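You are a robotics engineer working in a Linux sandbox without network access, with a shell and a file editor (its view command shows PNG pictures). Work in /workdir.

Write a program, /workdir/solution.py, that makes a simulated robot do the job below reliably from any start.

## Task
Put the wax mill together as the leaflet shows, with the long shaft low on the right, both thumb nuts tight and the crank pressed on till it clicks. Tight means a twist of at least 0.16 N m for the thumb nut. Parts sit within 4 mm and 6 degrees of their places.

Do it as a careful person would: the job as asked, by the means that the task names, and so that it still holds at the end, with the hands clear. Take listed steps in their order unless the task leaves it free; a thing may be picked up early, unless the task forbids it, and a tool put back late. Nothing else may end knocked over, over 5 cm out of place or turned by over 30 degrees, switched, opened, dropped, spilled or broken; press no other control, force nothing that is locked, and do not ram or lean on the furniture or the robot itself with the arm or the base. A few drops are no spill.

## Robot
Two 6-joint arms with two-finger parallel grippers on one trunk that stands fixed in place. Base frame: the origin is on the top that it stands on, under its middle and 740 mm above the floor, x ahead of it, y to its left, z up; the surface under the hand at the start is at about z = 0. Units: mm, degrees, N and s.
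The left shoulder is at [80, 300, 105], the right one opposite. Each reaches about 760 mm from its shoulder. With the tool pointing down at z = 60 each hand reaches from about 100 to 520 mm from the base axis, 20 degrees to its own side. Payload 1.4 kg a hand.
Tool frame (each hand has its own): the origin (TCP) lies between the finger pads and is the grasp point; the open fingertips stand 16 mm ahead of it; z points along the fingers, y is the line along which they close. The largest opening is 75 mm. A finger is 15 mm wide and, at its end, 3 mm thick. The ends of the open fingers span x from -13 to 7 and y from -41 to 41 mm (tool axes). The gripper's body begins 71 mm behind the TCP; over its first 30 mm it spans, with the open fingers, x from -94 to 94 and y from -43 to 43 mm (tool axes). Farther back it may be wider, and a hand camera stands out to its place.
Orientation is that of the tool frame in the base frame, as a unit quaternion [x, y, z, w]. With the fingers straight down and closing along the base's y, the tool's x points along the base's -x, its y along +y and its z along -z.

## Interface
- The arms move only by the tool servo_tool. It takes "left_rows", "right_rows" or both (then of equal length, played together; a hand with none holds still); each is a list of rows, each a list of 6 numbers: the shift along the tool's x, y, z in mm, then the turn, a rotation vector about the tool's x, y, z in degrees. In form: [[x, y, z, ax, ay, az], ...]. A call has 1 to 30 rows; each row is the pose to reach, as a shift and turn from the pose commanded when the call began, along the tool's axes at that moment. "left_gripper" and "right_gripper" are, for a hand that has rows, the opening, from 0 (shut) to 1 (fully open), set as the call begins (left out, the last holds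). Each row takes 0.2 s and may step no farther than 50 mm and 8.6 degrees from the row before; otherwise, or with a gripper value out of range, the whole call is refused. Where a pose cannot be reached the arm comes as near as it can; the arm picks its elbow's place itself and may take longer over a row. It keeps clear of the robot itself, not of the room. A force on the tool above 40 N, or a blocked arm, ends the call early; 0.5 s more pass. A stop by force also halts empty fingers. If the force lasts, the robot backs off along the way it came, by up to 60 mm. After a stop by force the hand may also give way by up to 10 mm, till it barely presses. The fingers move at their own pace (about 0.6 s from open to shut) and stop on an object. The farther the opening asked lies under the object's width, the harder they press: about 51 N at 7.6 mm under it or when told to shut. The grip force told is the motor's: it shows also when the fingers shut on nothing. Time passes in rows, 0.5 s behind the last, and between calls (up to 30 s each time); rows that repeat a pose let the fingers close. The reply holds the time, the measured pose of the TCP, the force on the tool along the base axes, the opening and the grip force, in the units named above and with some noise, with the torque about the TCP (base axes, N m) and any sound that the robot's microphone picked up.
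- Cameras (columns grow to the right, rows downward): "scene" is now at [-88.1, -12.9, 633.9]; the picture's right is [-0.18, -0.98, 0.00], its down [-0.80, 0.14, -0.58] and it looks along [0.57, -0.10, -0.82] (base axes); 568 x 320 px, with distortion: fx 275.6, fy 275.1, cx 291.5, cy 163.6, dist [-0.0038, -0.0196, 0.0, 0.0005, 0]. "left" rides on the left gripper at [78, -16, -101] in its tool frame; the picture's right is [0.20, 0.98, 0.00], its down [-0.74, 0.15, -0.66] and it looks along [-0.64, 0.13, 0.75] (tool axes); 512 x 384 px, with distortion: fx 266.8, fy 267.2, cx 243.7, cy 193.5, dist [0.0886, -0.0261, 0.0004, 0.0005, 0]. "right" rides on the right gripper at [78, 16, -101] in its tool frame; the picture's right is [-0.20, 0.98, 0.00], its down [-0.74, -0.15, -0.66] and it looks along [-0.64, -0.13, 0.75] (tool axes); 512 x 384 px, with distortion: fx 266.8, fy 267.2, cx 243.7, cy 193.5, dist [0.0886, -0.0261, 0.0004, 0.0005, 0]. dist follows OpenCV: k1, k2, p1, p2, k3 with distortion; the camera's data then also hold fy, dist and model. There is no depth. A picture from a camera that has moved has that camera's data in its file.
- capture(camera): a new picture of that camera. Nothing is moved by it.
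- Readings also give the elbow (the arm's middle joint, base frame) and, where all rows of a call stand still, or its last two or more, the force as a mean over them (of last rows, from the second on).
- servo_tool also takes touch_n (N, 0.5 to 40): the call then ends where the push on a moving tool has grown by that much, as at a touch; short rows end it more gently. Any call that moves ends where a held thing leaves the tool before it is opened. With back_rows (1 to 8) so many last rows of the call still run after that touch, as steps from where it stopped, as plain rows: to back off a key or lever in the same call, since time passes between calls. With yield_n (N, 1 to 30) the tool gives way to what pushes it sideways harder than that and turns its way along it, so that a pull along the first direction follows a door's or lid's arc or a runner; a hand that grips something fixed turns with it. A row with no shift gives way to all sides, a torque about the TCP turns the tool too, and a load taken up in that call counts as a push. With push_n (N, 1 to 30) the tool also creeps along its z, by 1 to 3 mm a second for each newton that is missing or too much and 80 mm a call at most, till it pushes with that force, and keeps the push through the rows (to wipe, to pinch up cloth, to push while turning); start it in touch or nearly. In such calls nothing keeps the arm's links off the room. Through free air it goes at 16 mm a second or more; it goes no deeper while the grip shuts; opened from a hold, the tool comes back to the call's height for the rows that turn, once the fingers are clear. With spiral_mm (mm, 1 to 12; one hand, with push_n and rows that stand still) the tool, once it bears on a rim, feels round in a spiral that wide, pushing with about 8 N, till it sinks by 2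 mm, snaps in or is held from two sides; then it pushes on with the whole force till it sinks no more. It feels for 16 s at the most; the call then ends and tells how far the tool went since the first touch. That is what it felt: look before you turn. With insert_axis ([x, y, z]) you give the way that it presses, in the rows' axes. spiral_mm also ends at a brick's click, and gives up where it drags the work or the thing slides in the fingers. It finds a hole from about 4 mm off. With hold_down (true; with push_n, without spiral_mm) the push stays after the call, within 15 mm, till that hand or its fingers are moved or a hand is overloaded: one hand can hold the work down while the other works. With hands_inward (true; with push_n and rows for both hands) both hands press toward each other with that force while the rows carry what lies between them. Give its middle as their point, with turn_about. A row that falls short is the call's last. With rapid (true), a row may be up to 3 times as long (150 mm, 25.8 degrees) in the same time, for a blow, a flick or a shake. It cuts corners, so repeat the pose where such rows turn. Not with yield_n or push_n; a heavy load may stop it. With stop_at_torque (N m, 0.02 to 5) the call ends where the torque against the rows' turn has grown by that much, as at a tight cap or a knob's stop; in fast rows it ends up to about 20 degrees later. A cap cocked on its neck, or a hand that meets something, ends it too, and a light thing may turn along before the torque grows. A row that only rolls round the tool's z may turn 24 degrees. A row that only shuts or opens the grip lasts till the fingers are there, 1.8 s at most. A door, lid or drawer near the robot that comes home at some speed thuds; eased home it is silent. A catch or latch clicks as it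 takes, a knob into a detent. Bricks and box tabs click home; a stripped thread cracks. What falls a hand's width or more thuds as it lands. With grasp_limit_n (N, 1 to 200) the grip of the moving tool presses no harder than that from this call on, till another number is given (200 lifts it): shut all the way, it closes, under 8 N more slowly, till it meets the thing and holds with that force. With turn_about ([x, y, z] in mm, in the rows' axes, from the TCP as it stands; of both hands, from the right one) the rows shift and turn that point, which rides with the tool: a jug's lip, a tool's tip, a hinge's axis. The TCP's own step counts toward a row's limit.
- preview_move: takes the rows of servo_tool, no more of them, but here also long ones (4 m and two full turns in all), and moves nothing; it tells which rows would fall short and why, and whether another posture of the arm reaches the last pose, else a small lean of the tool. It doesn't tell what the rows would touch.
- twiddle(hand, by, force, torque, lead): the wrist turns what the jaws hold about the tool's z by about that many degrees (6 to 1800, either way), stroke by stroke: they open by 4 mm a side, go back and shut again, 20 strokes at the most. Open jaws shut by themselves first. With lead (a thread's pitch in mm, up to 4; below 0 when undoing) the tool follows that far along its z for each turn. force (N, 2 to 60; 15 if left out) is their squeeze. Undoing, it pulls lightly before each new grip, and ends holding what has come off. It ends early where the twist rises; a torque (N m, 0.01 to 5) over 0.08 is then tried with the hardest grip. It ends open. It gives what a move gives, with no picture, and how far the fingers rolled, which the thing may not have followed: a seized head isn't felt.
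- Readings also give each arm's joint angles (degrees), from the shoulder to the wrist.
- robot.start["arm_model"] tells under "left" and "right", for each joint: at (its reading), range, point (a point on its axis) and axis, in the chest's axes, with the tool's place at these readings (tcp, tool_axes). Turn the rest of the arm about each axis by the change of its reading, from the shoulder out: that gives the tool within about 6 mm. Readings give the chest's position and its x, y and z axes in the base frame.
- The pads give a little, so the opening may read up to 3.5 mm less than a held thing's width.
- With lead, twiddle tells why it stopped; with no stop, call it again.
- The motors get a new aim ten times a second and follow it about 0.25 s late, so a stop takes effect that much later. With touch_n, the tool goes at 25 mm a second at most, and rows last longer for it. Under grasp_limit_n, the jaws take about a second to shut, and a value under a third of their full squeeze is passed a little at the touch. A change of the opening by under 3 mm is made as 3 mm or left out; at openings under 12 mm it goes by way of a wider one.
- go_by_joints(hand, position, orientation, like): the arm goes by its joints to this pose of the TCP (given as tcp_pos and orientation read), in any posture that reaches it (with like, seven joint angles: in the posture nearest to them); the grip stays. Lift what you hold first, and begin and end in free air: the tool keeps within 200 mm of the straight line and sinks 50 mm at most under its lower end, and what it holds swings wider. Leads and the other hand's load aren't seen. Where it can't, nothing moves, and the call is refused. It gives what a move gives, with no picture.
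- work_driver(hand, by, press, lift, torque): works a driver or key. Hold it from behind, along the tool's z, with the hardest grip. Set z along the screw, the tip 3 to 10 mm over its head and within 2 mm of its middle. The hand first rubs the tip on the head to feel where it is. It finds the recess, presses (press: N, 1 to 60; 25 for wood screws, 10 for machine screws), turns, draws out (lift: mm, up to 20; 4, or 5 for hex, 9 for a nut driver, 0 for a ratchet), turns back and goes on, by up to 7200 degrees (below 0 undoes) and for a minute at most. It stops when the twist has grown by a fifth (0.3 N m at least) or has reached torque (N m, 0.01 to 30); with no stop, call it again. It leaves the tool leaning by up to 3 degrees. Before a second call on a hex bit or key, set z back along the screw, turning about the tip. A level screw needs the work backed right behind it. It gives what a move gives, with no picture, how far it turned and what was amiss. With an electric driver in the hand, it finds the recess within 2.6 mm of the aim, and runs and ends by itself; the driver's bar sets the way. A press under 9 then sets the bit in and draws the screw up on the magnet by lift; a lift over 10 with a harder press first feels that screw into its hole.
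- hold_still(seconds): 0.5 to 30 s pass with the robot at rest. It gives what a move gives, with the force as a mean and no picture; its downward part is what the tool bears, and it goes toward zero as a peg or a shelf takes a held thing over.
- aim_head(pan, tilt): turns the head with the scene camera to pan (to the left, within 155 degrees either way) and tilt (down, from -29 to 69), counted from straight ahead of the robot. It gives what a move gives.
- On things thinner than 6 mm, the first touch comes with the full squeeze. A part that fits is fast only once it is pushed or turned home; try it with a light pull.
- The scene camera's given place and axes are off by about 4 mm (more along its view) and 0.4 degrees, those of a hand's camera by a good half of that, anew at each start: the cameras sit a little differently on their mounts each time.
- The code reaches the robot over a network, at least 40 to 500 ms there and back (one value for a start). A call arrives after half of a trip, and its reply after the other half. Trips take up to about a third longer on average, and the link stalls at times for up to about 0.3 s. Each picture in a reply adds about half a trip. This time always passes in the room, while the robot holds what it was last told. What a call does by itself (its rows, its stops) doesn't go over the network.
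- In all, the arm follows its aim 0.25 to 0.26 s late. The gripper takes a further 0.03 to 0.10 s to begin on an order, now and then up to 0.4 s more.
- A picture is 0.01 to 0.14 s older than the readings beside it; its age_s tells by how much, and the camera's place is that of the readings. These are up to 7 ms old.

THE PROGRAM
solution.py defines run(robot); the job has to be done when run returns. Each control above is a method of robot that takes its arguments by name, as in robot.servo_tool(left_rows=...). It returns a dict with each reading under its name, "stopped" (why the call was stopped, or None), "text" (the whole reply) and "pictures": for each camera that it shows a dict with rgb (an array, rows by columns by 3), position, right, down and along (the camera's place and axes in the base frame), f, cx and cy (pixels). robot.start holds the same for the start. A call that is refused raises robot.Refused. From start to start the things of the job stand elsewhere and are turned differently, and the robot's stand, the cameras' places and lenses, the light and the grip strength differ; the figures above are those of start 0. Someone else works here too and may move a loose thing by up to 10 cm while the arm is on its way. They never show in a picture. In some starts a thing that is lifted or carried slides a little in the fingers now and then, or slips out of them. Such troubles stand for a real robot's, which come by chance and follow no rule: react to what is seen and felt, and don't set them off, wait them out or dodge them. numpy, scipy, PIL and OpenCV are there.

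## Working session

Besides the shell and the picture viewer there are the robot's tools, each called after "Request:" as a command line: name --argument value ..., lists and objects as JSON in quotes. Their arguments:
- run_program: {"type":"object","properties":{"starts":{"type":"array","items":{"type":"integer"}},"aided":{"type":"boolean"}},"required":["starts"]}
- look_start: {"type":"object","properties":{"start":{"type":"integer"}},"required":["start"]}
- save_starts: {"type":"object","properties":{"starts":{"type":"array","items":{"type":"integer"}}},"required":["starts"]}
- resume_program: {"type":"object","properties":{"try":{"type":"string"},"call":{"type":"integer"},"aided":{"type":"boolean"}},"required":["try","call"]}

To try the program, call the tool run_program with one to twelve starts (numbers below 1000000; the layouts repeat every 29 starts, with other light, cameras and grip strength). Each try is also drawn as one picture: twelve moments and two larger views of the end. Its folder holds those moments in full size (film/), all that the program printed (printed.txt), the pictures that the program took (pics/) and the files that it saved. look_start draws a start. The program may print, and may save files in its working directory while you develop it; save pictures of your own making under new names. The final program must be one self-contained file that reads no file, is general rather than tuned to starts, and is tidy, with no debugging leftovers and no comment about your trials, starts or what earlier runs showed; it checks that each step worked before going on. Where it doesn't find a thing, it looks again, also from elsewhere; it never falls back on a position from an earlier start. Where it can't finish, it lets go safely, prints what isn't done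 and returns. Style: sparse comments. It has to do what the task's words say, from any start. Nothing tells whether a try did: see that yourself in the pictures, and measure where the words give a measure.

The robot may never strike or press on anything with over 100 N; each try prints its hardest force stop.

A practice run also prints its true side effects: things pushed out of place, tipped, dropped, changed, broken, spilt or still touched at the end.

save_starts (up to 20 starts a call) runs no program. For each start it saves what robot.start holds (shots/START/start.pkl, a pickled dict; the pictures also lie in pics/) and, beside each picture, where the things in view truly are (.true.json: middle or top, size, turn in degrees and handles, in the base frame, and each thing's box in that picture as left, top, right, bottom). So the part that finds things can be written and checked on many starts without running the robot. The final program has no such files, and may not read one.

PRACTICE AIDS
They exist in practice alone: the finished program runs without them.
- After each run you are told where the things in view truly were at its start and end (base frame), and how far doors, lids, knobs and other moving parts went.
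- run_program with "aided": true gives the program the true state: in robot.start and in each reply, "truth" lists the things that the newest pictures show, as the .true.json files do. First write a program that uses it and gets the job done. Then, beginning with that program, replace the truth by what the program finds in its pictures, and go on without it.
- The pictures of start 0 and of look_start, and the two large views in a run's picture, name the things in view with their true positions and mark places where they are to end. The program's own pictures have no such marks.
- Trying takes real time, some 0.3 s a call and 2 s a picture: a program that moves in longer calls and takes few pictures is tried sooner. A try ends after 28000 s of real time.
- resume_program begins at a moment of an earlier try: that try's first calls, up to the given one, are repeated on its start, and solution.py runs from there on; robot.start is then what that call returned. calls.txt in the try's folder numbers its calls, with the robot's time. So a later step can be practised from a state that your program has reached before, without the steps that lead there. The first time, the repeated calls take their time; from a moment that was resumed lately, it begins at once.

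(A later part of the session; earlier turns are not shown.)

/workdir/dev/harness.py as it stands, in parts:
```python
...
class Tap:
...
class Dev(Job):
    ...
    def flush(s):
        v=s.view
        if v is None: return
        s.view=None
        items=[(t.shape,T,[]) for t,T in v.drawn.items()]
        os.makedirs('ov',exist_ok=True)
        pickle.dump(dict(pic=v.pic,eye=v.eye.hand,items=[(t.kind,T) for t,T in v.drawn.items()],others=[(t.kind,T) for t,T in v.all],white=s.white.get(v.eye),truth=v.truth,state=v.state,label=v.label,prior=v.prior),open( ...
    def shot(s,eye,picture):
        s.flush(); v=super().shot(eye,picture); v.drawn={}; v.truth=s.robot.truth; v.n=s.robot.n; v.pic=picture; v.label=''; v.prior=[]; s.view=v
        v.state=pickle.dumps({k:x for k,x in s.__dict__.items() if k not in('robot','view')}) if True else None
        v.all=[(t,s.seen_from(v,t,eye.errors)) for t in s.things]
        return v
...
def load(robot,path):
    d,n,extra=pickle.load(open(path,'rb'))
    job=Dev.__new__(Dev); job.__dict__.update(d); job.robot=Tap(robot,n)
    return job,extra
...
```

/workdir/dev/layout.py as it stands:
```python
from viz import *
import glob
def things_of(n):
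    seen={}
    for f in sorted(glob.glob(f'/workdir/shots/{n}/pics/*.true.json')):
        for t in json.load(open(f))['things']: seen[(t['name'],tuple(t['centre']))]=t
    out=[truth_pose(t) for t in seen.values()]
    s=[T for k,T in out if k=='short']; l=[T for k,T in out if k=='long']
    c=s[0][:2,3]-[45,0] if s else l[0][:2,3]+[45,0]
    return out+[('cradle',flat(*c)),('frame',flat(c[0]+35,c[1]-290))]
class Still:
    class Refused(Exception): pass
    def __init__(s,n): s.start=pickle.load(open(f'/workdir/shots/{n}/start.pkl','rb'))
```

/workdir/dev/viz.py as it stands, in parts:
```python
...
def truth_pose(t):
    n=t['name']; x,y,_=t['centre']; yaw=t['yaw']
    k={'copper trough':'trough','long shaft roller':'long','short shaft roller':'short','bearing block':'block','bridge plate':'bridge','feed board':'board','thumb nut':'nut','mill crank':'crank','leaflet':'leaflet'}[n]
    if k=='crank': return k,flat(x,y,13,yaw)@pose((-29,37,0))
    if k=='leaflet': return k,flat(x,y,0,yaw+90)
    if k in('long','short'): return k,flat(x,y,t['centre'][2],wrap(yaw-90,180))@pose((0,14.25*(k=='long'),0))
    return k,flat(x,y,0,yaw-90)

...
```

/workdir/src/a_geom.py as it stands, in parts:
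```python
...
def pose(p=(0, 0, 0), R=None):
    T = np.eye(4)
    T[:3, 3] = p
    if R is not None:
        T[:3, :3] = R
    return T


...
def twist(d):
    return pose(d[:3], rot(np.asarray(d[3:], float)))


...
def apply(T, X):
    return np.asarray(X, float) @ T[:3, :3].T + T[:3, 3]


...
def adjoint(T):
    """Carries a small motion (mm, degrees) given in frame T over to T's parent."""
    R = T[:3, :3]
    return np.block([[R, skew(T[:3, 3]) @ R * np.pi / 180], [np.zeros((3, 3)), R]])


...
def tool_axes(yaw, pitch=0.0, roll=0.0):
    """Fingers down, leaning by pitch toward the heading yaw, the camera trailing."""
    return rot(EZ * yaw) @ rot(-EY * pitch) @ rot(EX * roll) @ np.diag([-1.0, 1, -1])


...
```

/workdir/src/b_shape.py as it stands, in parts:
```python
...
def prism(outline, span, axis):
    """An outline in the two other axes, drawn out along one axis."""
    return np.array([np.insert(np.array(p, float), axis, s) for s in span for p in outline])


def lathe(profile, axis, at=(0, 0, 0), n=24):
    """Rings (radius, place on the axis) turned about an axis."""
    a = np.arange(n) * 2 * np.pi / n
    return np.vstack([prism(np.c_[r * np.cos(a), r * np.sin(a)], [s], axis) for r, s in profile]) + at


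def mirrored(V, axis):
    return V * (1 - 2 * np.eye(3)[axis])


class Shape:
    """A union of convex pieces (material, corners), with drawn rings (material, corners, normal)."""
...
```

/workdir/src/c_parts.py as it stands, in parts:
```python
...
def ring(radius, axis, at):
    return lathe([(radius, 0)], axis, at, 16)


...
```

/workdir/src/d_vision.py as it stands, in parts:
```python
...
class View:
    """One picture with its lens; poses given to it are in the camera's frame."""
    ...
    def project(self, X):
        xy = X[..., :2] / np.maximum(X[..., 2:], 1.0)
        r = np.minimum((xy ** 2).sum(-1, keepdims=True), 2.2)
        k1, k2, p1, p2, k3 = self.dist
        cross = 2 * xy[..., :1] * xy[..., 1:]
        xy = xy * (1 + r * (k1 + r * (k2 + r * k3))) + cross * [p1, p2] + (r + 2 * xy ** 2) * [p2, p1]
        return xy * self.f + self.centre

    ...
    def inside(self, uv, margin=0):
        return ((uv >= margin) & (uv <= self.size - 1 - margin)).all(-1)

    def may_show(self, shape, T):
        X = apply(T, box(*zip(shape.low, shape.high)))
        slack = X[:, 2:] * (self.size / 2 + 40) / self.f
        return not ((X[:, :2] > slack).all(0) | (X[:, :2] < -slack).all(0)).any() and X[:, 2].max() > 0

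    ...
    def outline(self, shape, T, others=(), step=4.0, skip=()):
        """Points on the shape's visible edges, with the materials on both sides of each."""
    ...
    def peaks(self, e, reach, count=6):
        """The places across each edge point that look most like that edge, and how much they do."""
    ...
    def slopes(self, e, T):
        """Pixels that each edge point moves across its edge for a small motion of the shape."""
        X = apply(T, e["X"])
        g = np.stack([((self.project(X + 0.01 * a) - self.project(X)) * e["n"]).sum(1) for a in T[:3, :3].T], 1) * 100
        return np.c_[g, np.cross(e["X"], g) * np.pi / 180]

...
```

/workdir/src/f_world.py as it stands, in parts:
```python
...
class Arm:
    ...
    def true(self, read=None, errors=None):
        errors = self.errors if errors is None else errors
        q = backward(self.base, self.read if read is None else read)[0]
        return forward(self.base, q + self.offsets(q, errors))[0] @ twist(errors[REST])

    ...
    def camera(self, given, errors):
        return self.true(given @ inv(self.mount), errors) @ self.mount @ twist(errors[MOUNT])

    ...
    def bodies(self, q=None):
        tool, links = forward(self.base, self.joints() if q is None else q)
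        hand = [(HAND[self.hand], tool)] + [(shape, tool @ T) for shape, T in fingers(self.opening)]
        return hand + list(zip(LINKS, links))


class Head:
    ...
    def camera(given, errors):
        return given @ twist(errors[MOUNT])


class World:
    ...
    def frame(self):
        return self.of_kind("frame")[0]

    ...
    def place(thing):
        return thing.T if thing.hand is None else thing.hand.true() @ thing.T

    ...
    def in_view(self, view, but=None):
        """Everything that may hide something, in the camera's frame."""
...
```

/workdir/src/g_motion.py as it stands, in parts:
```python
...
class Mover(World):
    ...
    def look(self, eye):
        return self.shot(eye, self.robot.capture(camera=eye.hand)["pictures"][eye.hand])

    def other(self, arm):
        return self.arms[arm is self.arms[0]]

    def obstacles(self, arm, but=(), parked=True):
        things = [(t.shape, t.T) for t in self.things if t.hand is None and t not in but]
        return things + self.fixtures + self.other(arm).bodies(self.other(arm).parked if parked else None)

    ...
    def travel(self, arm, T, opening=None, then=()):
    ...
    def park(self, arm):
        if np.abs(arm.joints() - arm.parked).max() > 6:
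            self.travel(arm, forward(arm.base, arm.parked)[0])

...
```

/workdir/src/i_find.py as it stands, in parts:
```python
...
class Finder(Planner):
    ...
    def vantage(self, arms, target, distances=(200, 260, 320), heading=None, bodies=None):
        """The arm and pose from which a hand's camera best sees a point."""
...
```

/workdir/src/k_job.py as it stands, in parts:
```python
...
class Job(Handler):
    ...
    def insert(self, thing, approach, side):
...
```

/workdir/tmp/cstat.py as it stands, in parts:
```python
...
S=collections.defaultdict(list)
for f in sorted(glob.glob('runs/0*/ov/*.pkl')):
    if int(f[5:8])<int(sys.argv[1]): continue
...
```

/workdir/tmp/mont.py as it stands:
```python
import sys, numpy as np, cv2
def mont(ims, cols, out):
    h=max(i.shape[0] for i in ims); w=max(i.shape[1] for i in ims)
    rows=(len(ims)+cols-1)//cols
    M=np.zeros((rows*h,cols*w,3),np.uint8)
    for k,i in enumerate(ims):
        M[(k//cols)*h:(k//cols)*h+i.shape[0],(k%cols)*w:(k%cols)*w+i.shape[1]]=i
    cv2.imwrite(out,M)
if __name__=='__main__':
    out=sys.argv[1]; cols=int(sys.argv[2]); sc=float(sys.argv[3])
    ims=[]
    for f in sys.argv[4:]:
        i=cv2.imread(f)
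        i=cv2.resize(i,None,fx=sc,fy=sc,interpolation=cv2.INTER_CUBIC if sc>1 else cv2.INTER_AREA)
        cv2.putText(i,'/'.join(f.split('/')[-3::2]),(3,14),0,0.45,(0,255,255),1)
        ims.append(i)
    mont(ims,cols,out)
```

View /workdir/tmp/a.png

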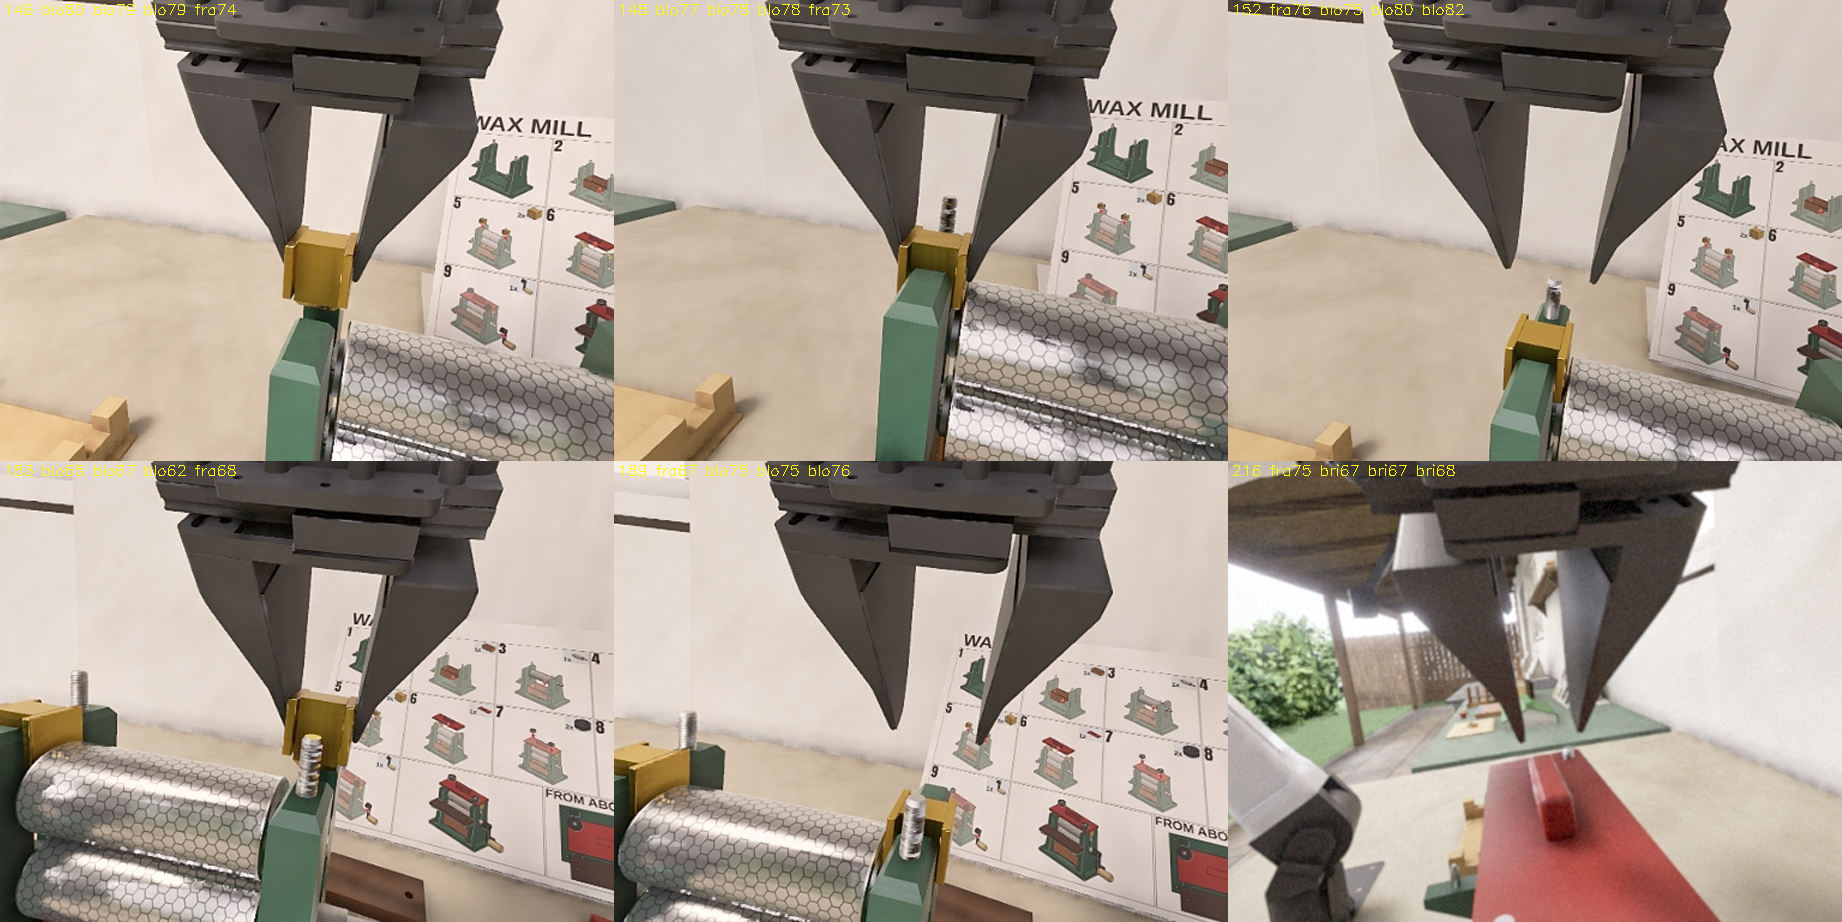

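```bash
cd /workdir; cat > tmp/bun.py <<'E'
from harness import *
from mont import mont
def G(p): return type('P',(),p)
def mk_frame(p):
    g=G(p)
    prong=np.vstack([box((g.sx,g.cx1),(g.yi,g.yo),(g.sz,g.tz-g.chz)),box((g.sx+g.chx,g.cx1-g.chx2),(g.yi+g.chy,g.yo-g.chy),[g.tz])])
    side=[prism([(-g.cx0,12),(g.cx0,12),(g.cx1,g.sz),(-g.cx1,g.sz)],(g.yi,g.yo),1),prong,mirrored(prong,0),
          prism([(-g.cx1,g.kz),(-g.kx,g.kz),(-g.kx,g.kz3),(-g.cx1,g.kz4)],(g.kyi,g.kyo),1)]
    rib=prism([(g.rx0,12),(g.rx1,12),(g.rx1,g.rz),(g.rx2,g.rz)],(-g.ry,g.ry),1)
    base=np.vstack([box((-g.bx,g.bx),(-g.by,g.by),(g.b0,g.bz-1.5)),box((-g.bx+1.5,g.bx-1.5),(-g.by+1.5,g.by-1.5),[g.bz])])
    P=[('green',V) for V in [base,rib,mirrored(rib,0),*side,*(mirrored(V,1) for V in side)]]
    for s in(1,-1):
        P+=[('steel',lathe([(g.ur,g.tz),(g.ur,g.uz)],2,(s*g.ux,s*g.uy,0))),('steel',lathe([(g.pr,g.kz),(g.pr,g.pz1),(g.pr2,g.pz)],2,(-g.px,s*g.py,0)))]
    return P,[]
FRAME=dict(sx=8.35,cx1=40,yi=62,yo=80,sz=82,tz=165,chz=4.4,chx=3.25,chx2=3,chy=3,cx0=52,kz=102,kx=88,kz3=95.2,kz4=70.2,kyi=64,kyo=78,rx0=30.3,rx1=33.5,rx2=32,rz=15,ry=35,bx=59,by=99,b0=0,bz=12,ur=3.4,uz=187.5,ux=24,uy=71,pr=3,pz1=111.5,pr2=1.2,pz=117.5,px=67,py=71)
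def mk_block(p):
    g=G(p)
    fl=np.vstack([box((-g.x,g.x),(g.yi,g.y),(g.fz2,g.fh)),box((-g.x,g.x),(g.y2,g.y),[g.fz])])
    core=np.vstack([box((-g.cx,g.cx),(-g.yi,g.yi),(g.cz,g.h)),box((-g.bx,g.bx),(-g.yi,g.yi),[g.z0])])
    return [('brass',V) for V in(fl,mirrored(fl,1),core)],[]
BLOCK=dict(x=13,y=13.5,yi=10,y2=12,fz=5.6,fz2=9,fh=30,h=30,cx=8.1,cz=3.5,bx=6.4,z0=0)
def mk_bridge(p):
    g=G(p)
    return [('red',box((-g.x,g.x),(-g.y,g.y),(g.z0,g.h))),('red',np.vstack([box((-g.hx,g.hx),(-g.hy,g.hy),(g.h,g.hz-g.c)),box((-g.hx+g.c,g.hx-g.c),(-g.hy+g.c,g.hy-g.c),(g.hz,))]))],[('red',ring(g.r,2,(s*g.ux,s*g.uy,g.h)),EZ) for s in(1,-1)]
BRIDGE=dict(x=35,y=86,z0=0,h=7.8,hx=6.8,hy=29.4,hz=28,c=2.5,r=4.5,ux=24,uy=71)
def mk_trough(p):
    g=G(p); a=box((g.x-g.t,g.x),(-g.y,g.y),(g.z0,g.h)); b=box((-g.x+g.t,g.x-g.t),(g.y-g.t,g.y),(g.z0,g.h))
    return [('copper',V) for V in(a,mirrored(a,0),b,mirrored(b,1),box((-g.x+g.t,g.x-g.t),(-g.y+g.t,g.y-g.t),(g.z0,g.b)))],[]
TROUGH=dict(x=29,y=58,h=46,t=3.1,b=4,z0=0)
def mk_board(p):
    g=G(p)
    return [('brown',box((-g.x,g.x),(-g.y,g.y),(g.z0,g.h)))],[('brown',ring(g.r,2,(0,s*g.uy,g.h)),EZ) for s in(1,-1)]
BOARD=dict(x=24,y=84,h=12,r=3.4,uy=71,z0=0)
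def mk_nut(p):
    g=G(p)
    return [('iron',lathe([(g.r,g.z1),(g.r,g.h)],2)),('iron',lathe([(g.br,g.z0),(g.br,g.z1)],2))],[('iron',ring(g.hr,2,(0,0,g.h)),EZ)]
NUT=dict(r=14.7,z1=5,h=17,br=8,hr=4,z0=0)
def mk_roller(long):
    def f(p):
        g=G(p)
        P=[[(g.r-.7,-g.l),(g.r,-g.l+.7),(g.r,g.l-.7),(g.r-.7,g.l)],[(g.cr,g.l),(g.cr,g.cl)],[(g.cr,-g.l),(g.cr,-g.cl)],[(g.sr,g.cl),(g.sr,g.e)],[(g.sr,-g.cl),(g.sr,-(g.e2 if long else g.e))]]
        if long: P.append([(g.tr,-g.e2),(g.tr,-g.e3),(g.tr2,-g.e4)])
        return [('steel',lathe(x,1)) for x in P],[]
    return f
ROLLER=dict(r=22,l=56,cr=13,cl=59,sr=8,e=81,e2=93.5,tr=6,e3=106.5,tr2=4.2,e4=109.5)
MK=dict(frame=(mk_frame,FRAME),block=(mk_block,BLOCK),bridge=(mk_bridge,BRIDGE),trough=(mk_trough,TROUGH),board=(mk_board,BOARD),nut=(mk_nut,NUT),long=(mk_roller(1),ROLLER),short=(mk_roller(0),dict(ROLLER)))
views=[]
for run in sorted(glob.glob('/workdir/runs/012*')):
    r=os.path.basename(run)+'/'
    for f in sorted(glob.glob(run+'/ov/*.pkl')):
        d=pickle.load(open(f,'rb'))
        fr=[T for k,T in d['items'] if k=='frame']
        if d['eye']=='scene' or not fr or not d['truth']: continue
        W=Job.__new__(Job); W.__dict__.update(pickle.loads(d['state'])); eye=W.arms[HANDS.index(d['eye'])]; v=W.shot(eye,d['pic'])
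        F=W.frame.T[:3,3]; F0=np.array([round((F[0]+2)/50)*50-2,round(F[1]/50)*50,0])
        C=fr[0]@pose((0,0,-2))@pose(-F0)
        held=[t for t in W.things if t.hand]; known=[t.shape for t in W.things]
        oc=[(s,T) for s,T in W.in_view(v) if not any(s is k for k in known)]+[(SHAPES[k],T) for k,T in d['items'] if held and k==held[0].kind]
        items=[('frame',pose(F0))]
        tr=d['truth']; tr=tr['things'] if isinstance(tr,dict) else tr
        for x in tr:
            k,T=truth_pose(x)
            if k not in MK or (x['tilt']>1 and k not in('long','short')): continue
            if held and k==held[0].kind and norm(W.place(held[0])[:3,3]-x['centre'])<35: continue
            if k not in('long','short'):
                T[2,3]=x['foot_top_z'][0]
            elif x['centre'][2]<60: continue
            items.append((k,T))
        v.rgb=None
        views.append(dict(v=v,C=C,items=items,oc=oc,name=r+f[-8:-4]))
print(len(views))
names=[(k,n) for k in MK for n in MK[k][1]]; idx={kn:i for i,kn in enumerate(names)}; m=len(names)
p0=np.array([MK[k][1][n] for k,n in names],float)
for reach,sig in((6,2),(5,1.2),(4,.8),(4,.6),(4,.6)):
    S={k:Shape(*f(p)) for k,(f,p) in MK.items()}; dV={}
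    for k,n in names:
        f,p=MK[k]; P,R=f({**p,n:p[n]+.01}); dV[k,n]=(np.vstack([x[1] for x in P]+[x[1] for x in R])-S[k].corners)*100
    data=[]
    for w in views:
        v=w['v']; rows=[]; bodies=[(S[k],w['C']@T) for k,T in w['items']]
        for a,(k,T) in enumerate(w['items']):
            Tc=bodies[a][1]
            if not v.may_show(S[k],Tc) or norm(apply(Tc,(S[k].low+S[k].high)/2))>(420 if k=='frame' else 300): continue
            e=v.outline(S[k],Tc,w['oc']+bodies[:a]+bodies[a+1:],4)
            if e is None: continue
            Jp=v.slopes(e,Tc); J=np.zeros((len(Jp),m)); i,j=S[k].edges[e['edge'],:2].T
            for n in MK[k][1]: J[:,idx[k,n]]=((dV[k,n][i]*(1-e['t'])+dV[k,n][j]*e['t'])*Jp[:,:3]).sum(1)
            Jc=Jp@adjoint(inv(T)@w['items'][0][1])
            pl,wo=v.peaks(e,reach,3); rows.append((np.c_[J,Jc].astype(np.float32),pl,wo,e['weight']*(1 if k=='frame' else .6),np.full(len(J),k)))
        data.append([np.concatenate(x) for x in zip(*rows)] if rows else None)
    dp=np.zeros(m); dc=np.zeros((len(views),6)); cur=np.array([MK[k][1][n] for k,n in names],float); pc=np.diag(1/np.square([3,3,3,1,1,1.]))
    for it in range(6):
        H=np.eye(m)/1.5**2*4; b=(p0-cur)/1.5**2*4; back=[]; st={}
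        for a,D in enumerate(data):
            if D is None: back.append(None); continue
            J,pl,wo,wt,kk=D; miss=pl-(J@np.r_[dp,dc[a]])[:,None]; near=wo*np.exp(-.5*(miss/sig)**2); sh=near/(near.sum(1,keepdims=True)+.2)*(wt/sig**2)[:,None]
            Hh=(J.T*sh.sum(1))@J; g=(sh*pl).sum(1)@J; Ci=inv(Hh[m:,m:]+pc)
            H+=Hh[:m,:m]-Hh[:m,m:]@Ci@Hh[m:,:m]; b+=g[:m]-Hh[:m,m:]@Ci@g[m:]; back.append((Ci,Hh[m:,:m],g[m:]))
            for k in set(kk): st.setdefault(k,[]).append((wo*np.exp(-.5*miss**2/1.2)).max(1)[kk==k])
        dp=np.linalg.solve(H,b)
        for a,B in enumerate(back):
            if B: dc[a]=B[0]@(B[2]-B[1]@dp)
    for (k,n),x in zip(names,dp): MK[k][1][n]+=x
    for a,w in enumerate(views): F=w['items'][0][1]; w['C']=w['C']@F@twist(dc[a])@inv(F)
    print({k:(len(x),round(np.concatenate(x).mean(),2)) for k,x in st.items()},flush=True)
sd=np.sqrt(np.diag(inv(H)))*3
for k in MK: print(k,' '.join('%s=%.2f(%.1f)'%(n,MK[k][1][n],sd[idx[k,n]]) for n in MK[k][1]))
pickle.dump({w['name']:w['C'] for w in views},open('/workdir/tmp/cams.pkl','wb'))
E
time ./py tmp/bun.py
```

```text
323
{np.str_('block'): (58, np.float64(0.68)), np.str_('frame'): (315, np.float64(0.65)), np.str_('trough'): (60, np.float64(0.5)), np.str_('long'): (94, np.float64(0.11)), np.str_('short'): (78, np.float64(0.21)), np.str_('bridge'): (14, np.float64(0.74)), np.str_('board'): (34, np.float64(0.76)), np.str_('nut'): (12, np.float64(0.54))}
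{np.str_('block'): (58, np.float64(0.73)), np.str_('frame'): (315, np.float64(0.66)), np.str_('trough'): (60, np.float64(0.54)), np.str_('long'): (92, np.float64(0.12)), np.str_('short'): (78, np.float64(0.22)), np.str_('bridge'): (14, np.float64(0.76)), np.str_('board'): (34, np.float64(0.78)), np.str_('nut'): (12, np.float64(0.57))}
{np.str_('block'): (58, np.float64(0.73)), np.str_('frame'): (315, np.float64(0.66)), np.str_('trough'): (60, np.float64(0.54)), np.str_('long'): (92, np.float64(0.12)), np.str_('short'): (78, np.float64(0.23)), np.str_('bridge'): (14, np.float64(0.76)), np.str_('board'): (34, np.float64(0.78)), np.str_('nut'): (12, np.float64(0.58))}
{np.str_('block'): (59, np.float64(0.73)), np.str_('frame'): (315, np.float64(0.66)), np.str_('trough'): (60, np.float64(0.54)), np.str_('long'): (92, np.float64(0.12)), np.str_('short'): (78, np.float64(0.22)), np.str_('bridge'): (14, np.float64(0.77)), np.str_('board'): (34, np.float64(0.78)), np.str_('nut'): (12, np.float64(0.57))}
{np.str_('block'): (59, np.float64(0.73)), np.str_('frame'): (315, np.float64(0.66)), np.str_('trough'): (60, np.float64(0.54)), np.str_('long'): (92, np.float64(0.12)), np.str_('short'): (78, np.float64(0.22)), np.str_('bridge'): (14, np.float64(0.77)), np.str_('board'): (34, np.float64(0.78)), np.str_('nut'): (12, np.float64(0.57))}
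frame sx=8.34(0.0) cx1=40.03(0.0) yi=62.02(0.0) yo=80.03(0.0) sz=82.07(0.1) tz=165.08(0.1) chz=4.52(0.0) chx=3.07(0.0) chx2=3.05(0.0) chy=3.01(0.0) cx0=51.93(0.0) kz=102.05(0.0) kx=87.94(0.0) kz3=95.07(0.1) kz4=70.06(0.1) kyi=64.11(0.0) kyo=78.01(0.0) rx0=29.61(0.1) rx1=35.92(0.1) rx2=34.07(0.1) rz=19.33(0.1) ry=39.90(0.1) bx=59.29(0.0) by=99.30(0.1) b0=1.25(0.1) bz=11.77(0.0) ur=3.77(0.0) uz=187.49(0.1) ux=23.91(0.0) uy=71.12(0.0) pr=3.02(0.0) pz1=112.97(0.1) pr2=1.22(0.0) pz=117.07(0.1) px=66.92(0.0) py=71.06(0.0)
block x=12.74(0.1) y=13.27(0.0) yi=9.64(0.1) y2=10.95(1.3) fz=6.03(0.2) fz2=6.80(0.8) fh=29.57(0.1) h=29.77(0.1) cx=8.09(0.1) cz=2.69(0.2) bx=5.52(0.8) z0=-0.30(0.5)
bridge x=34.78(0.2) y=85.73(0.1) z0=-0.03(0.2) h=7.74(0.1) hx=6.37(0.1) hy=28.76(0.2) hz=27.70(0.2) c=2.18(0.1) r=4.77(0.1) ux=23.90(0.3) uy=70.68(0.4)
trough x=28.74(0.0) y=57.65(0.1) h=45.92(0.1) t=2.76(0.0) b=3.92(0.2) z0=0.30(0.2)
board x=23.85(0.0) y=83.92(0.1) h=11.40(0.1) r=3.40(0.2) uy=71.09(0.2) z0=-0.17(0.2)
nut r=15.10(0.1) z1=5.04(0.3) h=16.98(0.2) br=8.73(0.9) hr=4.26(0.2) z0=-0.07(0.6)
long r=21.33(0.1) l=56.65(0.1) cr=13.74(0.2) cl=59.50(0.1) sr=7.16(0.1) e=82.16(0.6) e2=93.71(0.4) tr=5.13(0.2) e3=106.53(2.2) tr2=4.87(0.4) e4=108.93(0.4)
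short r=22.23(0.0) l=56.04(0.1) cr=12.18(0.2) cl=59.61(0.2) sr=7.21(0.1) e=80.94(0.3) e2=93.50(2.2) tr=6.00(2.2) e3=106.50(2.2) tr2=4.20(2.2) e4=109.50(2.2)
real	1m54.125s
user	1m48.351s
sys	0m2.599s
```

```bash
cd /workdir; cat > tmp/hm.py <<'E'
from harness import *
from mont import mont
c=[]
for run in sorted(glob.glob('/workdir/runs/012*')):
    for f in sorted(glob.glob(run+'/ov/*.pkl')):
        d=pickle.load(open(f,'rb'))
        W=Job.__new__(Job); W.__dict__.update(pickle.loads(d['state']))
        if d['eye']=='scene': continue
        eye=W.arms[HANDS.index(d['eye'])]; o=W.other(eye); v=View(d['pic']); v.eye=eye
        T=inv(eye.camera(v.pose,eye.errors))@o.true()
        X=apply(T,[(80,0,-110),(-44,0,-110)])
        if X[:,2].min()>0 and v.inside(v.project(X),25).all(): c.append((norm(X[0]),f,inv(T)[:3,3]))
c.sort(key=lambda x:x[0])
for x in c[:25]: print(round(x[0]),x[1][14:],x[2])
E
./py tmp/hm.py
```

```text
406 012_start11/ov/0216.pkl [ 117.6 -399.1  -43.6]
491 012_start0/ov/0242.pkl [  87.3 -475.6   13.2]
494 012_start0/ov/0244.pkl [ 100.8 -474.7   25.9]
494 012_start0/ov/0246.pkl [ 104.  -473.7   29.1]
495 012_start0/ov/0251.pkl [ 104.3 -474.    29. ]
651 012_start11/ov/0240.pkl [185.1 641.2 -77.1]
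651 012_start11/ov/0233.pkl [184.5 641.9 -79.4]
651 012_start11/ov/0247.pkl [184.6 641.7 -76.3]
```

```bash
cd /workdir; cat > solution.py <<'E'
import sys; sys.path[:0]=['/workdir/dev']
from harness import *
def run(robot):
    job=Dev(Tap(robot)); L,R=job.arms
    job.obstacles=lambda arm,but=(),parked=True: Job.obstacles(job,arm,but,False)
    for roll,op in((0,75),(90,10),(-90,30)):
        T=pose((330,-10,300),tool_axes(-55,65))@pose(R=rot(EZ*roll))
        job.travel(L,T,op)
        for h in((0.1,1,-0.1),(-0.3,0.6,-0.7),(0.8,0.55,-0.1)):
            try:
                tg=apply(L.true(),(20,0,-100)); ob=job.obstacles
                cast=View.cast; View.cast=staticmethod(lambda b,D:([[1]]))
                try: a,V=job.vantage([R],tg,(230,270),np.array(h))
                finally: View.cast=staticmethod(cast)
                job.travel(R,V,75); job.look(R)
            except Trouble as e: print(e)
        job.look(job.head)
        job.park(R)
    job.flush()
E
sed -i 's/^        T=pose((330/        job.park(R); T=pose((330/' solution.py; cat dev/fake.py tmp/dry.py
```

```text
import sys,pickle; sys.path.insert(0,'/workdir/dev')
from kin import *
class Fake:
    class Refused(Exception): pass
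    def __init__(s,n):
        s.start=pickle.load(open(f'/workdir/shots/{n}/start.pkl','rb')); s.st=dict(s.start)
        s.arm={h:Arm(s.start,h) for h in('left','right')}
        s.T={h:pose(Rot.from_quat(s.st[h+'_orientation']).as_matrix(),s.st[h+'_tcp_pos']) for h in s.arm}
    def servo_tool(s,**k):
        s.st=dict(s.st)
        for h in s.arm:
            if h+'_rows' in k:
                r=np.array(k[h+'_rows'][-1]); s.T[h]=s.T[h]@pose(rotv(np.radians(r[3:])),r[:3])
                q,m=s.arm[h].ik(s.T[h]); s.st[h+'_joint angles']=list(np.insert(q,2,0).round(1)); s.st[h+'_tcp_pos']=s.T[h][:3,3]; s.st[h+'_orientation']=Rot.from_matrix(s.T[h][:3,:3]).as_quat()
        return s.st
    def capture(s,camera): return s.st
    def __getattr__(s,n): return lambda **k:s.st
if __name__=='__main__':
    import os; sys.path.insert(0,'/workdir'); os.chdir('/workdir/tmp'); import solution; solution.run(Fake(int(sys.argv[1])))
from layout import *
import os; os.makedirs('/workdir/tmp/dry',exist_ok=True); os.chdir('/workdir/tmp/dry')
from harness import *
class Fake:
    class Refused(Exception): pass
    def __init__(s,n):
        s.start=pickle.load(open(f'/workdir/shots/{n}/start.pkl','rb')); s.st=dict(s.start,stopped=None,text='')
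        s.T={h:pose(s.st[h+'_tcp_pos'],Rotation.from_quat(s.st[h+'_orientation']).as_matrix()) for h in HANDS}
    def servo_tool(s,**k):
        s.st=dict(s.st)
        for h in HANDS:
            if h+'_rows' in k:
                s.T[h]=s.T[h]@twist(np.array(k[h+'_rows'][-1])); s.st['time_s']+=.5+.2*len(k[h+'_rows'])
                s.st[h+'_tcp_pos']=s.T[h][:3,3]; s.st[h+'_orientation']=Rotation.from_matrix(s.T[h][:3,:3]).as_quat()
            if h+'_gripper' in k: s.st[h+'_opening']=k[h+'_gripper']*75
        return s.st
    def __getattr__(s,n): return lambda **k:s.st
n=int(sys.argv[1]); job=Dev(Tap(Fake(n))); job.verbose=False; job.shot=lambda e,p:World.shot(job,e,p); job.match=lambda *a:dict(share=0); job.checkpoint=lambda *a,**k:None
for k,T in things_of(n): job.lay(Thing(k,T),T,1,1)
job.scan=lambda v:None; job.observe=lambda *a:True; job.track=lambda *a:True; job.confirm=lambda *a:None; job.accept=lambda m:None
g=job.grip
def grip(arm,o,**k):
    r=g(arm,o,**k)
    if o==0: arm.opening=job.robot.robot.st[arm.hand+'_opening']=job.w
    return r
job.grip=grip; job.w=0; c=job.close_on
def close_on(arm,thing,turn,grasp,*a): job.w=grasp.width; return c(arm,thing,turn,grasp,*a)
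job.close_on=close_on
for a in job.arms: job.park(a)
for a in job.arms: job.calibrate(a)
for k,side in STEPS[:int(sys.argv[2])]: job.side=side; job.fit(k,side)
```

Request:
run_program --starts '[11]'

```text
start 11: the program crashed; ended at 11 s after 4 calls; force stops 0; side effects: none; picture: runs/013_start11/film.png
truly, at the start (base frame, mm): copper trough middle [468.0, 245.0, 23.0], turned -109.0 degrees; long shaft roller middle [218.0, 375.0, 30.0], turned 90.0 degrees; short shaft roller middle [308.0, 390.0, 30.0], turned -90.0 degrees; bearing block middle [271.0, -78.0, 15.0], turned -38.0 degrees; bearing block middle [283.0, -284.0, 15.0], turned 89.0 degrees; bridge plate middle [411.0, -283.0, 14.0], turned -104.0 degrees; feed board middle [434.0, 23.0, 6.0], turned -96.0 degrees; thumb nut middle [196.0, -107.0, 9.0], turned 78.0 degrees; thumb nut middle [135.0, -197.0, 9.0], turned 16.0 degrees; mill crank middle [288.0, -203.0, 13.0], turned 13.0 degrees; leaflet middle [595.0, -143.0, 133.0], turned -94.0 degrees
truly, at the end (base frame, mm): copper trough middle [468.0, 245.0, 23.0], turned -109.0 degrees; long shaft roller middle [218.0, 375.0, 30.0], turned 90.0 degrees; short shaft roller middle [308.0, 390.0, 30.0], turned -90.0 degrees; bearing block middle [271.0, -78.0, 15.0], turned -38.0 degrees; bearing block middle [283.0, -284.0, 15.0], turned 89.0 degrees; bridge plate middle [411.0, -283.0, 14.0], turned -104.0 degrees; feed board middle [434.0, 23.0, 6.0], turned -96.0 degrees; thumb nut middle [196.0, -107.0, 9.0], turned 78.0 degrees; thumb nut middle [135.0, -197.0, 9.0], turned 16.0 degrees; mill crank middle [288.0, -203.0, 13.0], turned 13.0 degrees; leaflet middle [595.0, -143.0, 133.0], turned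 -94.0 degrees
Traceback (most recent call last):
  File "solution.py", line 15, in run
    job.travel(R,V,75); job.look(R)
                        ~~~~~~~~^^^
  File "/workdir/src/g_motion.py", line 73, in look
    return self.shot(eye, self.robot.capture(camera=eye.hand)["pictures"][eye.hand])
           ~~~~~~~~~^^^^^^^^^^^^^^^^^^^^^^^^^^^^^^^^^^^^^^^^^^^^^^^^^^^^^^^^^^^^^^^^
  File "/workdir/dev/harness.py", line 44, in shot
    v.state=pickle.dumps({k:x for k,x in s.__dict__.items() if k not in('robot','view')}) if True else None
            ~~~~~~~~~~~~^^^^^^^^^^^^^^^^^^^^^^^^^^^^^^^^^^^^^^^^^^^^^^^^^^^^^^^^^^^^^^^^^
AttributeError: Can't get local object 'run.<locals>.<lambda>'
```

```bash
cd /workdir; cat > solution.py <<'E'
import sys; sys.path[:0]=['/workdir/dev']
from harness import *
class D(Dev):
    def obstacles(s,arm,but=(),parked=True): return super().obstacles(arm,but,False)
def run(robot):
    job=D(Tap(robot)); L,R=job.arms
    for roll,op in((0,75),(90,10),(-90,30)):
        job.park(R); T=pose((330,-10,300),tool_axes(-55,65))@pose(R=rot(EZ*roll))
        job.travel(L,T,op)
        for h in((0.1,1,-0.1),(-0.3,0.6,-0.7),(0.8,0.55,-0.1)):
            try:
                tg=apply(L.true(),(20,0,-100))
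                cast=View.cast; View.cast=staticmethod(lambda b,D:([[1]]))
                try: a,V=job.vantage([R],tg,(230,270),np.array(h))
                finally: View.cast=staticmethod(cast)
                job.travel(R,V,75); job.look(R)
            except Trouble as e: print(e)
        job.look(job.head)
    job.flush()
E
cat > tmp/fk.py <<'E'
import os,sys; os.makedirs('/workdir/tmp/dry',exist_ok=True); os.chdir('/workdir/tmp/dry'); sys.path.insert(0,'/workdir')
from harness import *
class Fake:
    class Refused(Exception): pass
    def __init__(s,n):
        s.start=pickle.load(open(f'/workdir/shots/{n}/start.pkl','rb')); s.st=dict(s.start,stopped=None,text='')
        s.T={h:pose(s.st[h+'_tcp_pos'],Rotation.from_quat(s.st[h+'_orientation']).as_matrix()) for h in HANDS}
    def servo_tool(s,**k):
        s.st=dict(s.st)
        for h in HANDS:
            if h+'_rows' in k:
                s.T[h]=s.T[h]@twist(np.array(k[h+'_rows'][-1])); s.st['time_s']+=.5+.2*len(k[h+'_rows'])
                s.st[h+'_tcp_pos']=s.T[h][:3,3]; s.st[h+'_orientation']=Rotation.from_matrix(s.T[h][:3,:3]).as_quat()
            if h+'_gripper' in k: s.st[h+'_opening']=k[h+'_gripper']*75
        return s.st
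    def __getattr__(s,n): return lambda **k:s.st
if __name__=='__main__':
    import solution; solution.run(Fake(int(sys.argv[1])))
E
./py tmp/fk.py 11; tail -3 tmp/dry/calls.log | cut -c1-150
```

```text
25 39.7 servo_tool right_rows=10 right_gripper=1.0 | [173.6  -0.6 316. ] F[0.4, -1.0, 0.2] M[0.01, -0.01, 0.03] o75.0 g0 
26 39.7 capture camera=right 
27 39.7 capture camera=scene 
```

Request:
run_program --starts '[11]'

```text
start 11: the program ran to its end; ended at 55 s after 27 calls; force stops 0; side effects: none; picture: runs/014_start11/film.png
truly, at the start (base frame, mm): copper trough middle [468.0, 245.0, 23.0], turned -109.0 degrees; long shaft roller middle [218.0, 375.0, 30.0], turned 90.0 degrees; short shaft roller middle [308.0, 390.0, 30.0], turned -90.0 degrees; bearing block middle [271.0, -78.0, 15.0], turned -38.0 degrees; bearing block middle [283.0, -284.0, 15.0], turned 89.0 degrees; bridge plate middle [411.0, -283.0, 14.0], turned -104.0 degrees; feed board middle [434.0, 23.0, 6.0], turned -96.0 degrees; thumb nut middle [196.0, -107.0, 9.0], turned 78.0 degrees; thumb nut middle [135.0, -197.0, 9.0], turned 16.0 degrees; mill crank middle [288.0, -203.0, 13.0], turned 13.0 degrees; leaflet middle [595.0, -143.0, 133.0], turned -94.0 degrees
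truly, at the end (base frame, mm): copper trough middle [468.0, 245.0, 23.0], turned -109.0 degrees; long shaft roller middle [218.0, 375.0, 30.0], turned 90.0 degrees; short shaft roller middle [308.0, 390.0, 30.0], turned -90.0 degrees; bearing block middle [271.0, -78.0, 15.0], turned -38.0 degrees; bearing block middle [283.0, -284.0, 15.0], turned 89.0 degrees; bridge plate middle [411.0, -283.0, 14.0], turned -104.0 degrees; feed board middle [434.0, 23.0, 6.0], turned -96.0 degrees; thumb nut middle [196.0, -107.0, 9.0], turned 78.0 degrees; thumb nut middle [135.0, -197.0, 9.0], turned 16.0 degrees; mill crank middle [288.0, -203.0, 13.0], turned 13.0 degrees; leaflet middle [595.0, -143.0, 133.0], turned -94.0 degrees
```

```bash
cd /workdir; cat > tmp/hm.py <<'E'
from harness import *
from mont import mont
import solution
ims=[]
for f in sorted(glob.glob('/workdir/runs/014*/ov/*.pkl')):
    d=pickle.load(open(f,'rb'))
    if d['eye']=='scene': continue
    W=Job.__new__(Job); W.__dict__.update(pickle.loads(d['state']))
    eye=W.arms[1]; o=W.arms[0]; v=View(d['pic']); v.eye=eye
    T=inv(eye.camera(v.pose,eye.errors))@o.true()
    c=v.project(apply(T,(0,0,-95))); h=150; sc=2
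    M=np.float32([[-sc,0,sc*(c[0]+h)],[0,-sc,sc*(c[1]+h)]])
    im=cv2.warpAffine((255*(v.rgb[:,:,::-1]/255)**.5).astype(np.uint8),M,(600,600),flags=cv2.INTER_CUBIC)
    cv2.putText(im,f[-8:-4]+str(inv(T)[:3,3].round()),(3,14),0,0.5,(0,0,255),1)
    ims.append(im)
mont(ims,3,'/workdir/tmp/a.png')
E
PYTHONPATH=/workdir ./py tmp/hm.py
```

```text
Traceback (most recent call last):
  File "/workdir/tmp/hm.py", line 1, in <module>
    from harness import *
  File "/workdir/dev/harness.py", line 4, in <module>
    from k_job import *
  File "/workdir/src/k_job.py", line 1, in <module>
    from j_hands import *
  File "/workdir/src/j_hands.py", line 1, in <module>
    from i_find import *
  File "/workdir/src/i_find.py", line 1, in <module>
    from h_plan import *
  File "/workdir/src/h_plan.py", line 1, in <module>
    from g_motion import *
  File "/workdir/src/g_motion.py", line 1, in <module>
    from f_world import *
  File "/workdir/src/f_world.py", line 1, in <module>
    from e_arm import *
  File "/workdir/src/e_arm.py", line 1, in <module>
    from d_vision import *
  File "/workdir/src/d_vision.py", line 1, in <module>
    from c_parts import *
  File "/workdir/src/c_parts.py", line 1, in <module>
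    from b_shape import *
  File "/workdir/src/b_shape.py", line 1, in <module>
    from a_geom import *
  File "/workdir/src/a_geom.py", line 6, in <module>
    import cv2
ModuleNotFoundError: No module named 'cv2'
```

View /workdir/tmp/a.png

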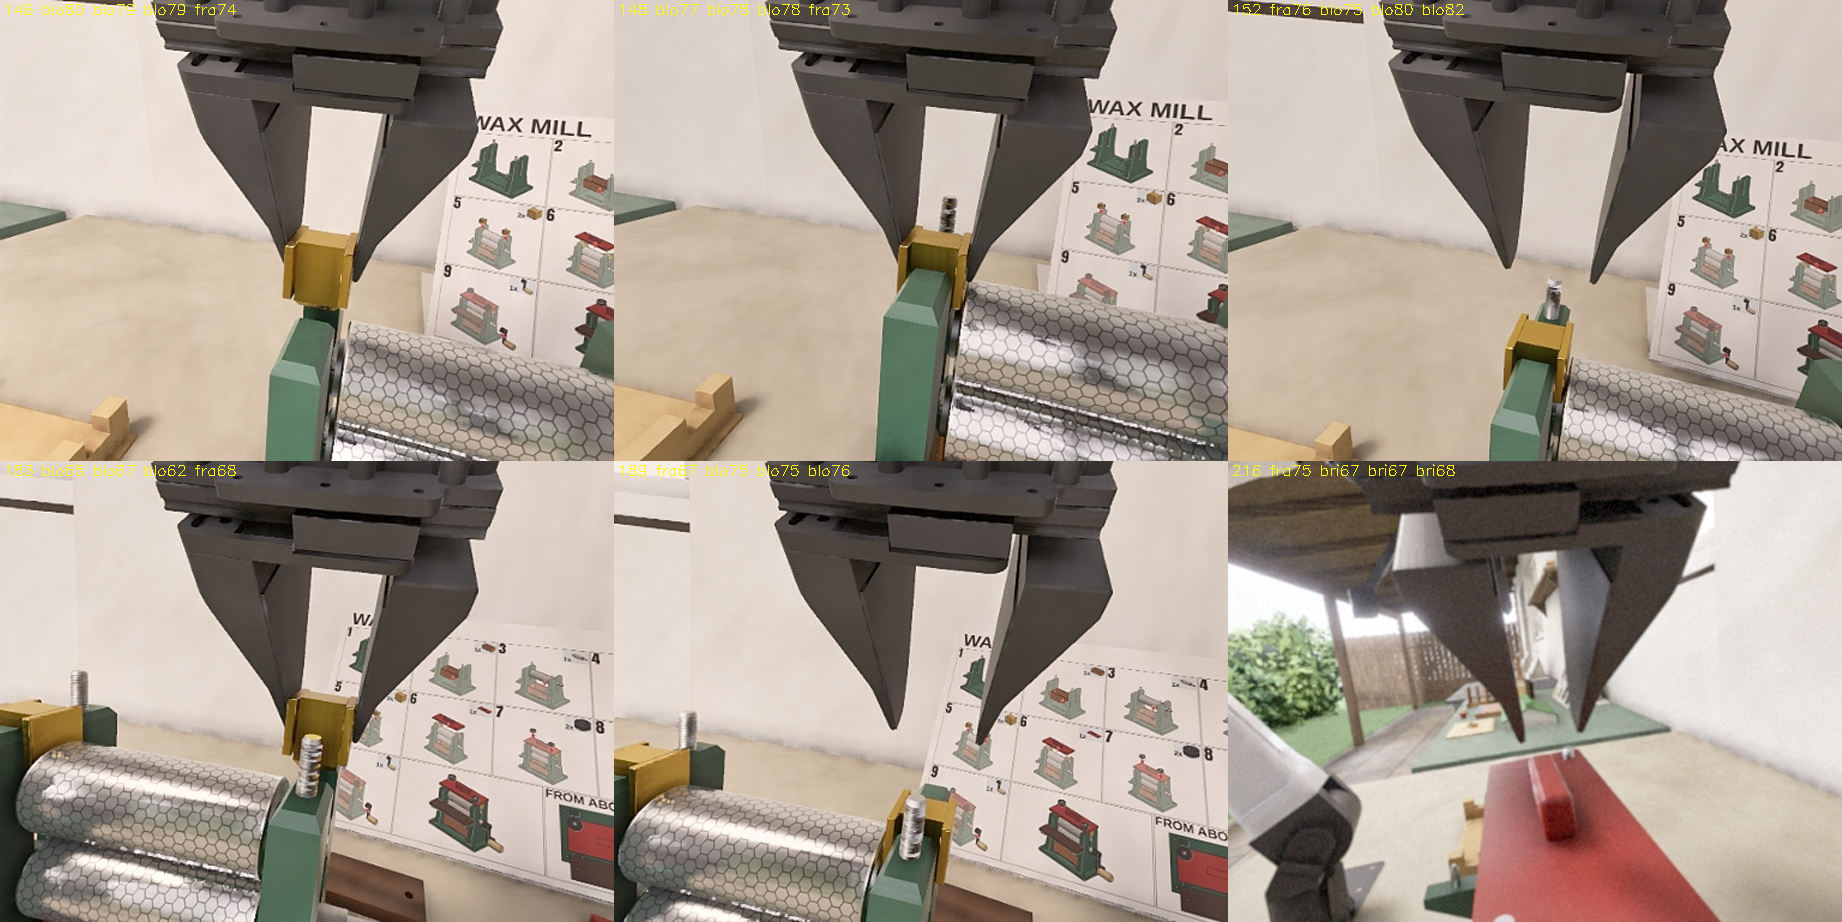

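```bash
cd /workdir; sed -i 's/^import solution//' tmp/hm.py; ./py tmp/hm.py && cp tmp/a.png tmp/b.png && echo ok
```

```text
ok
```

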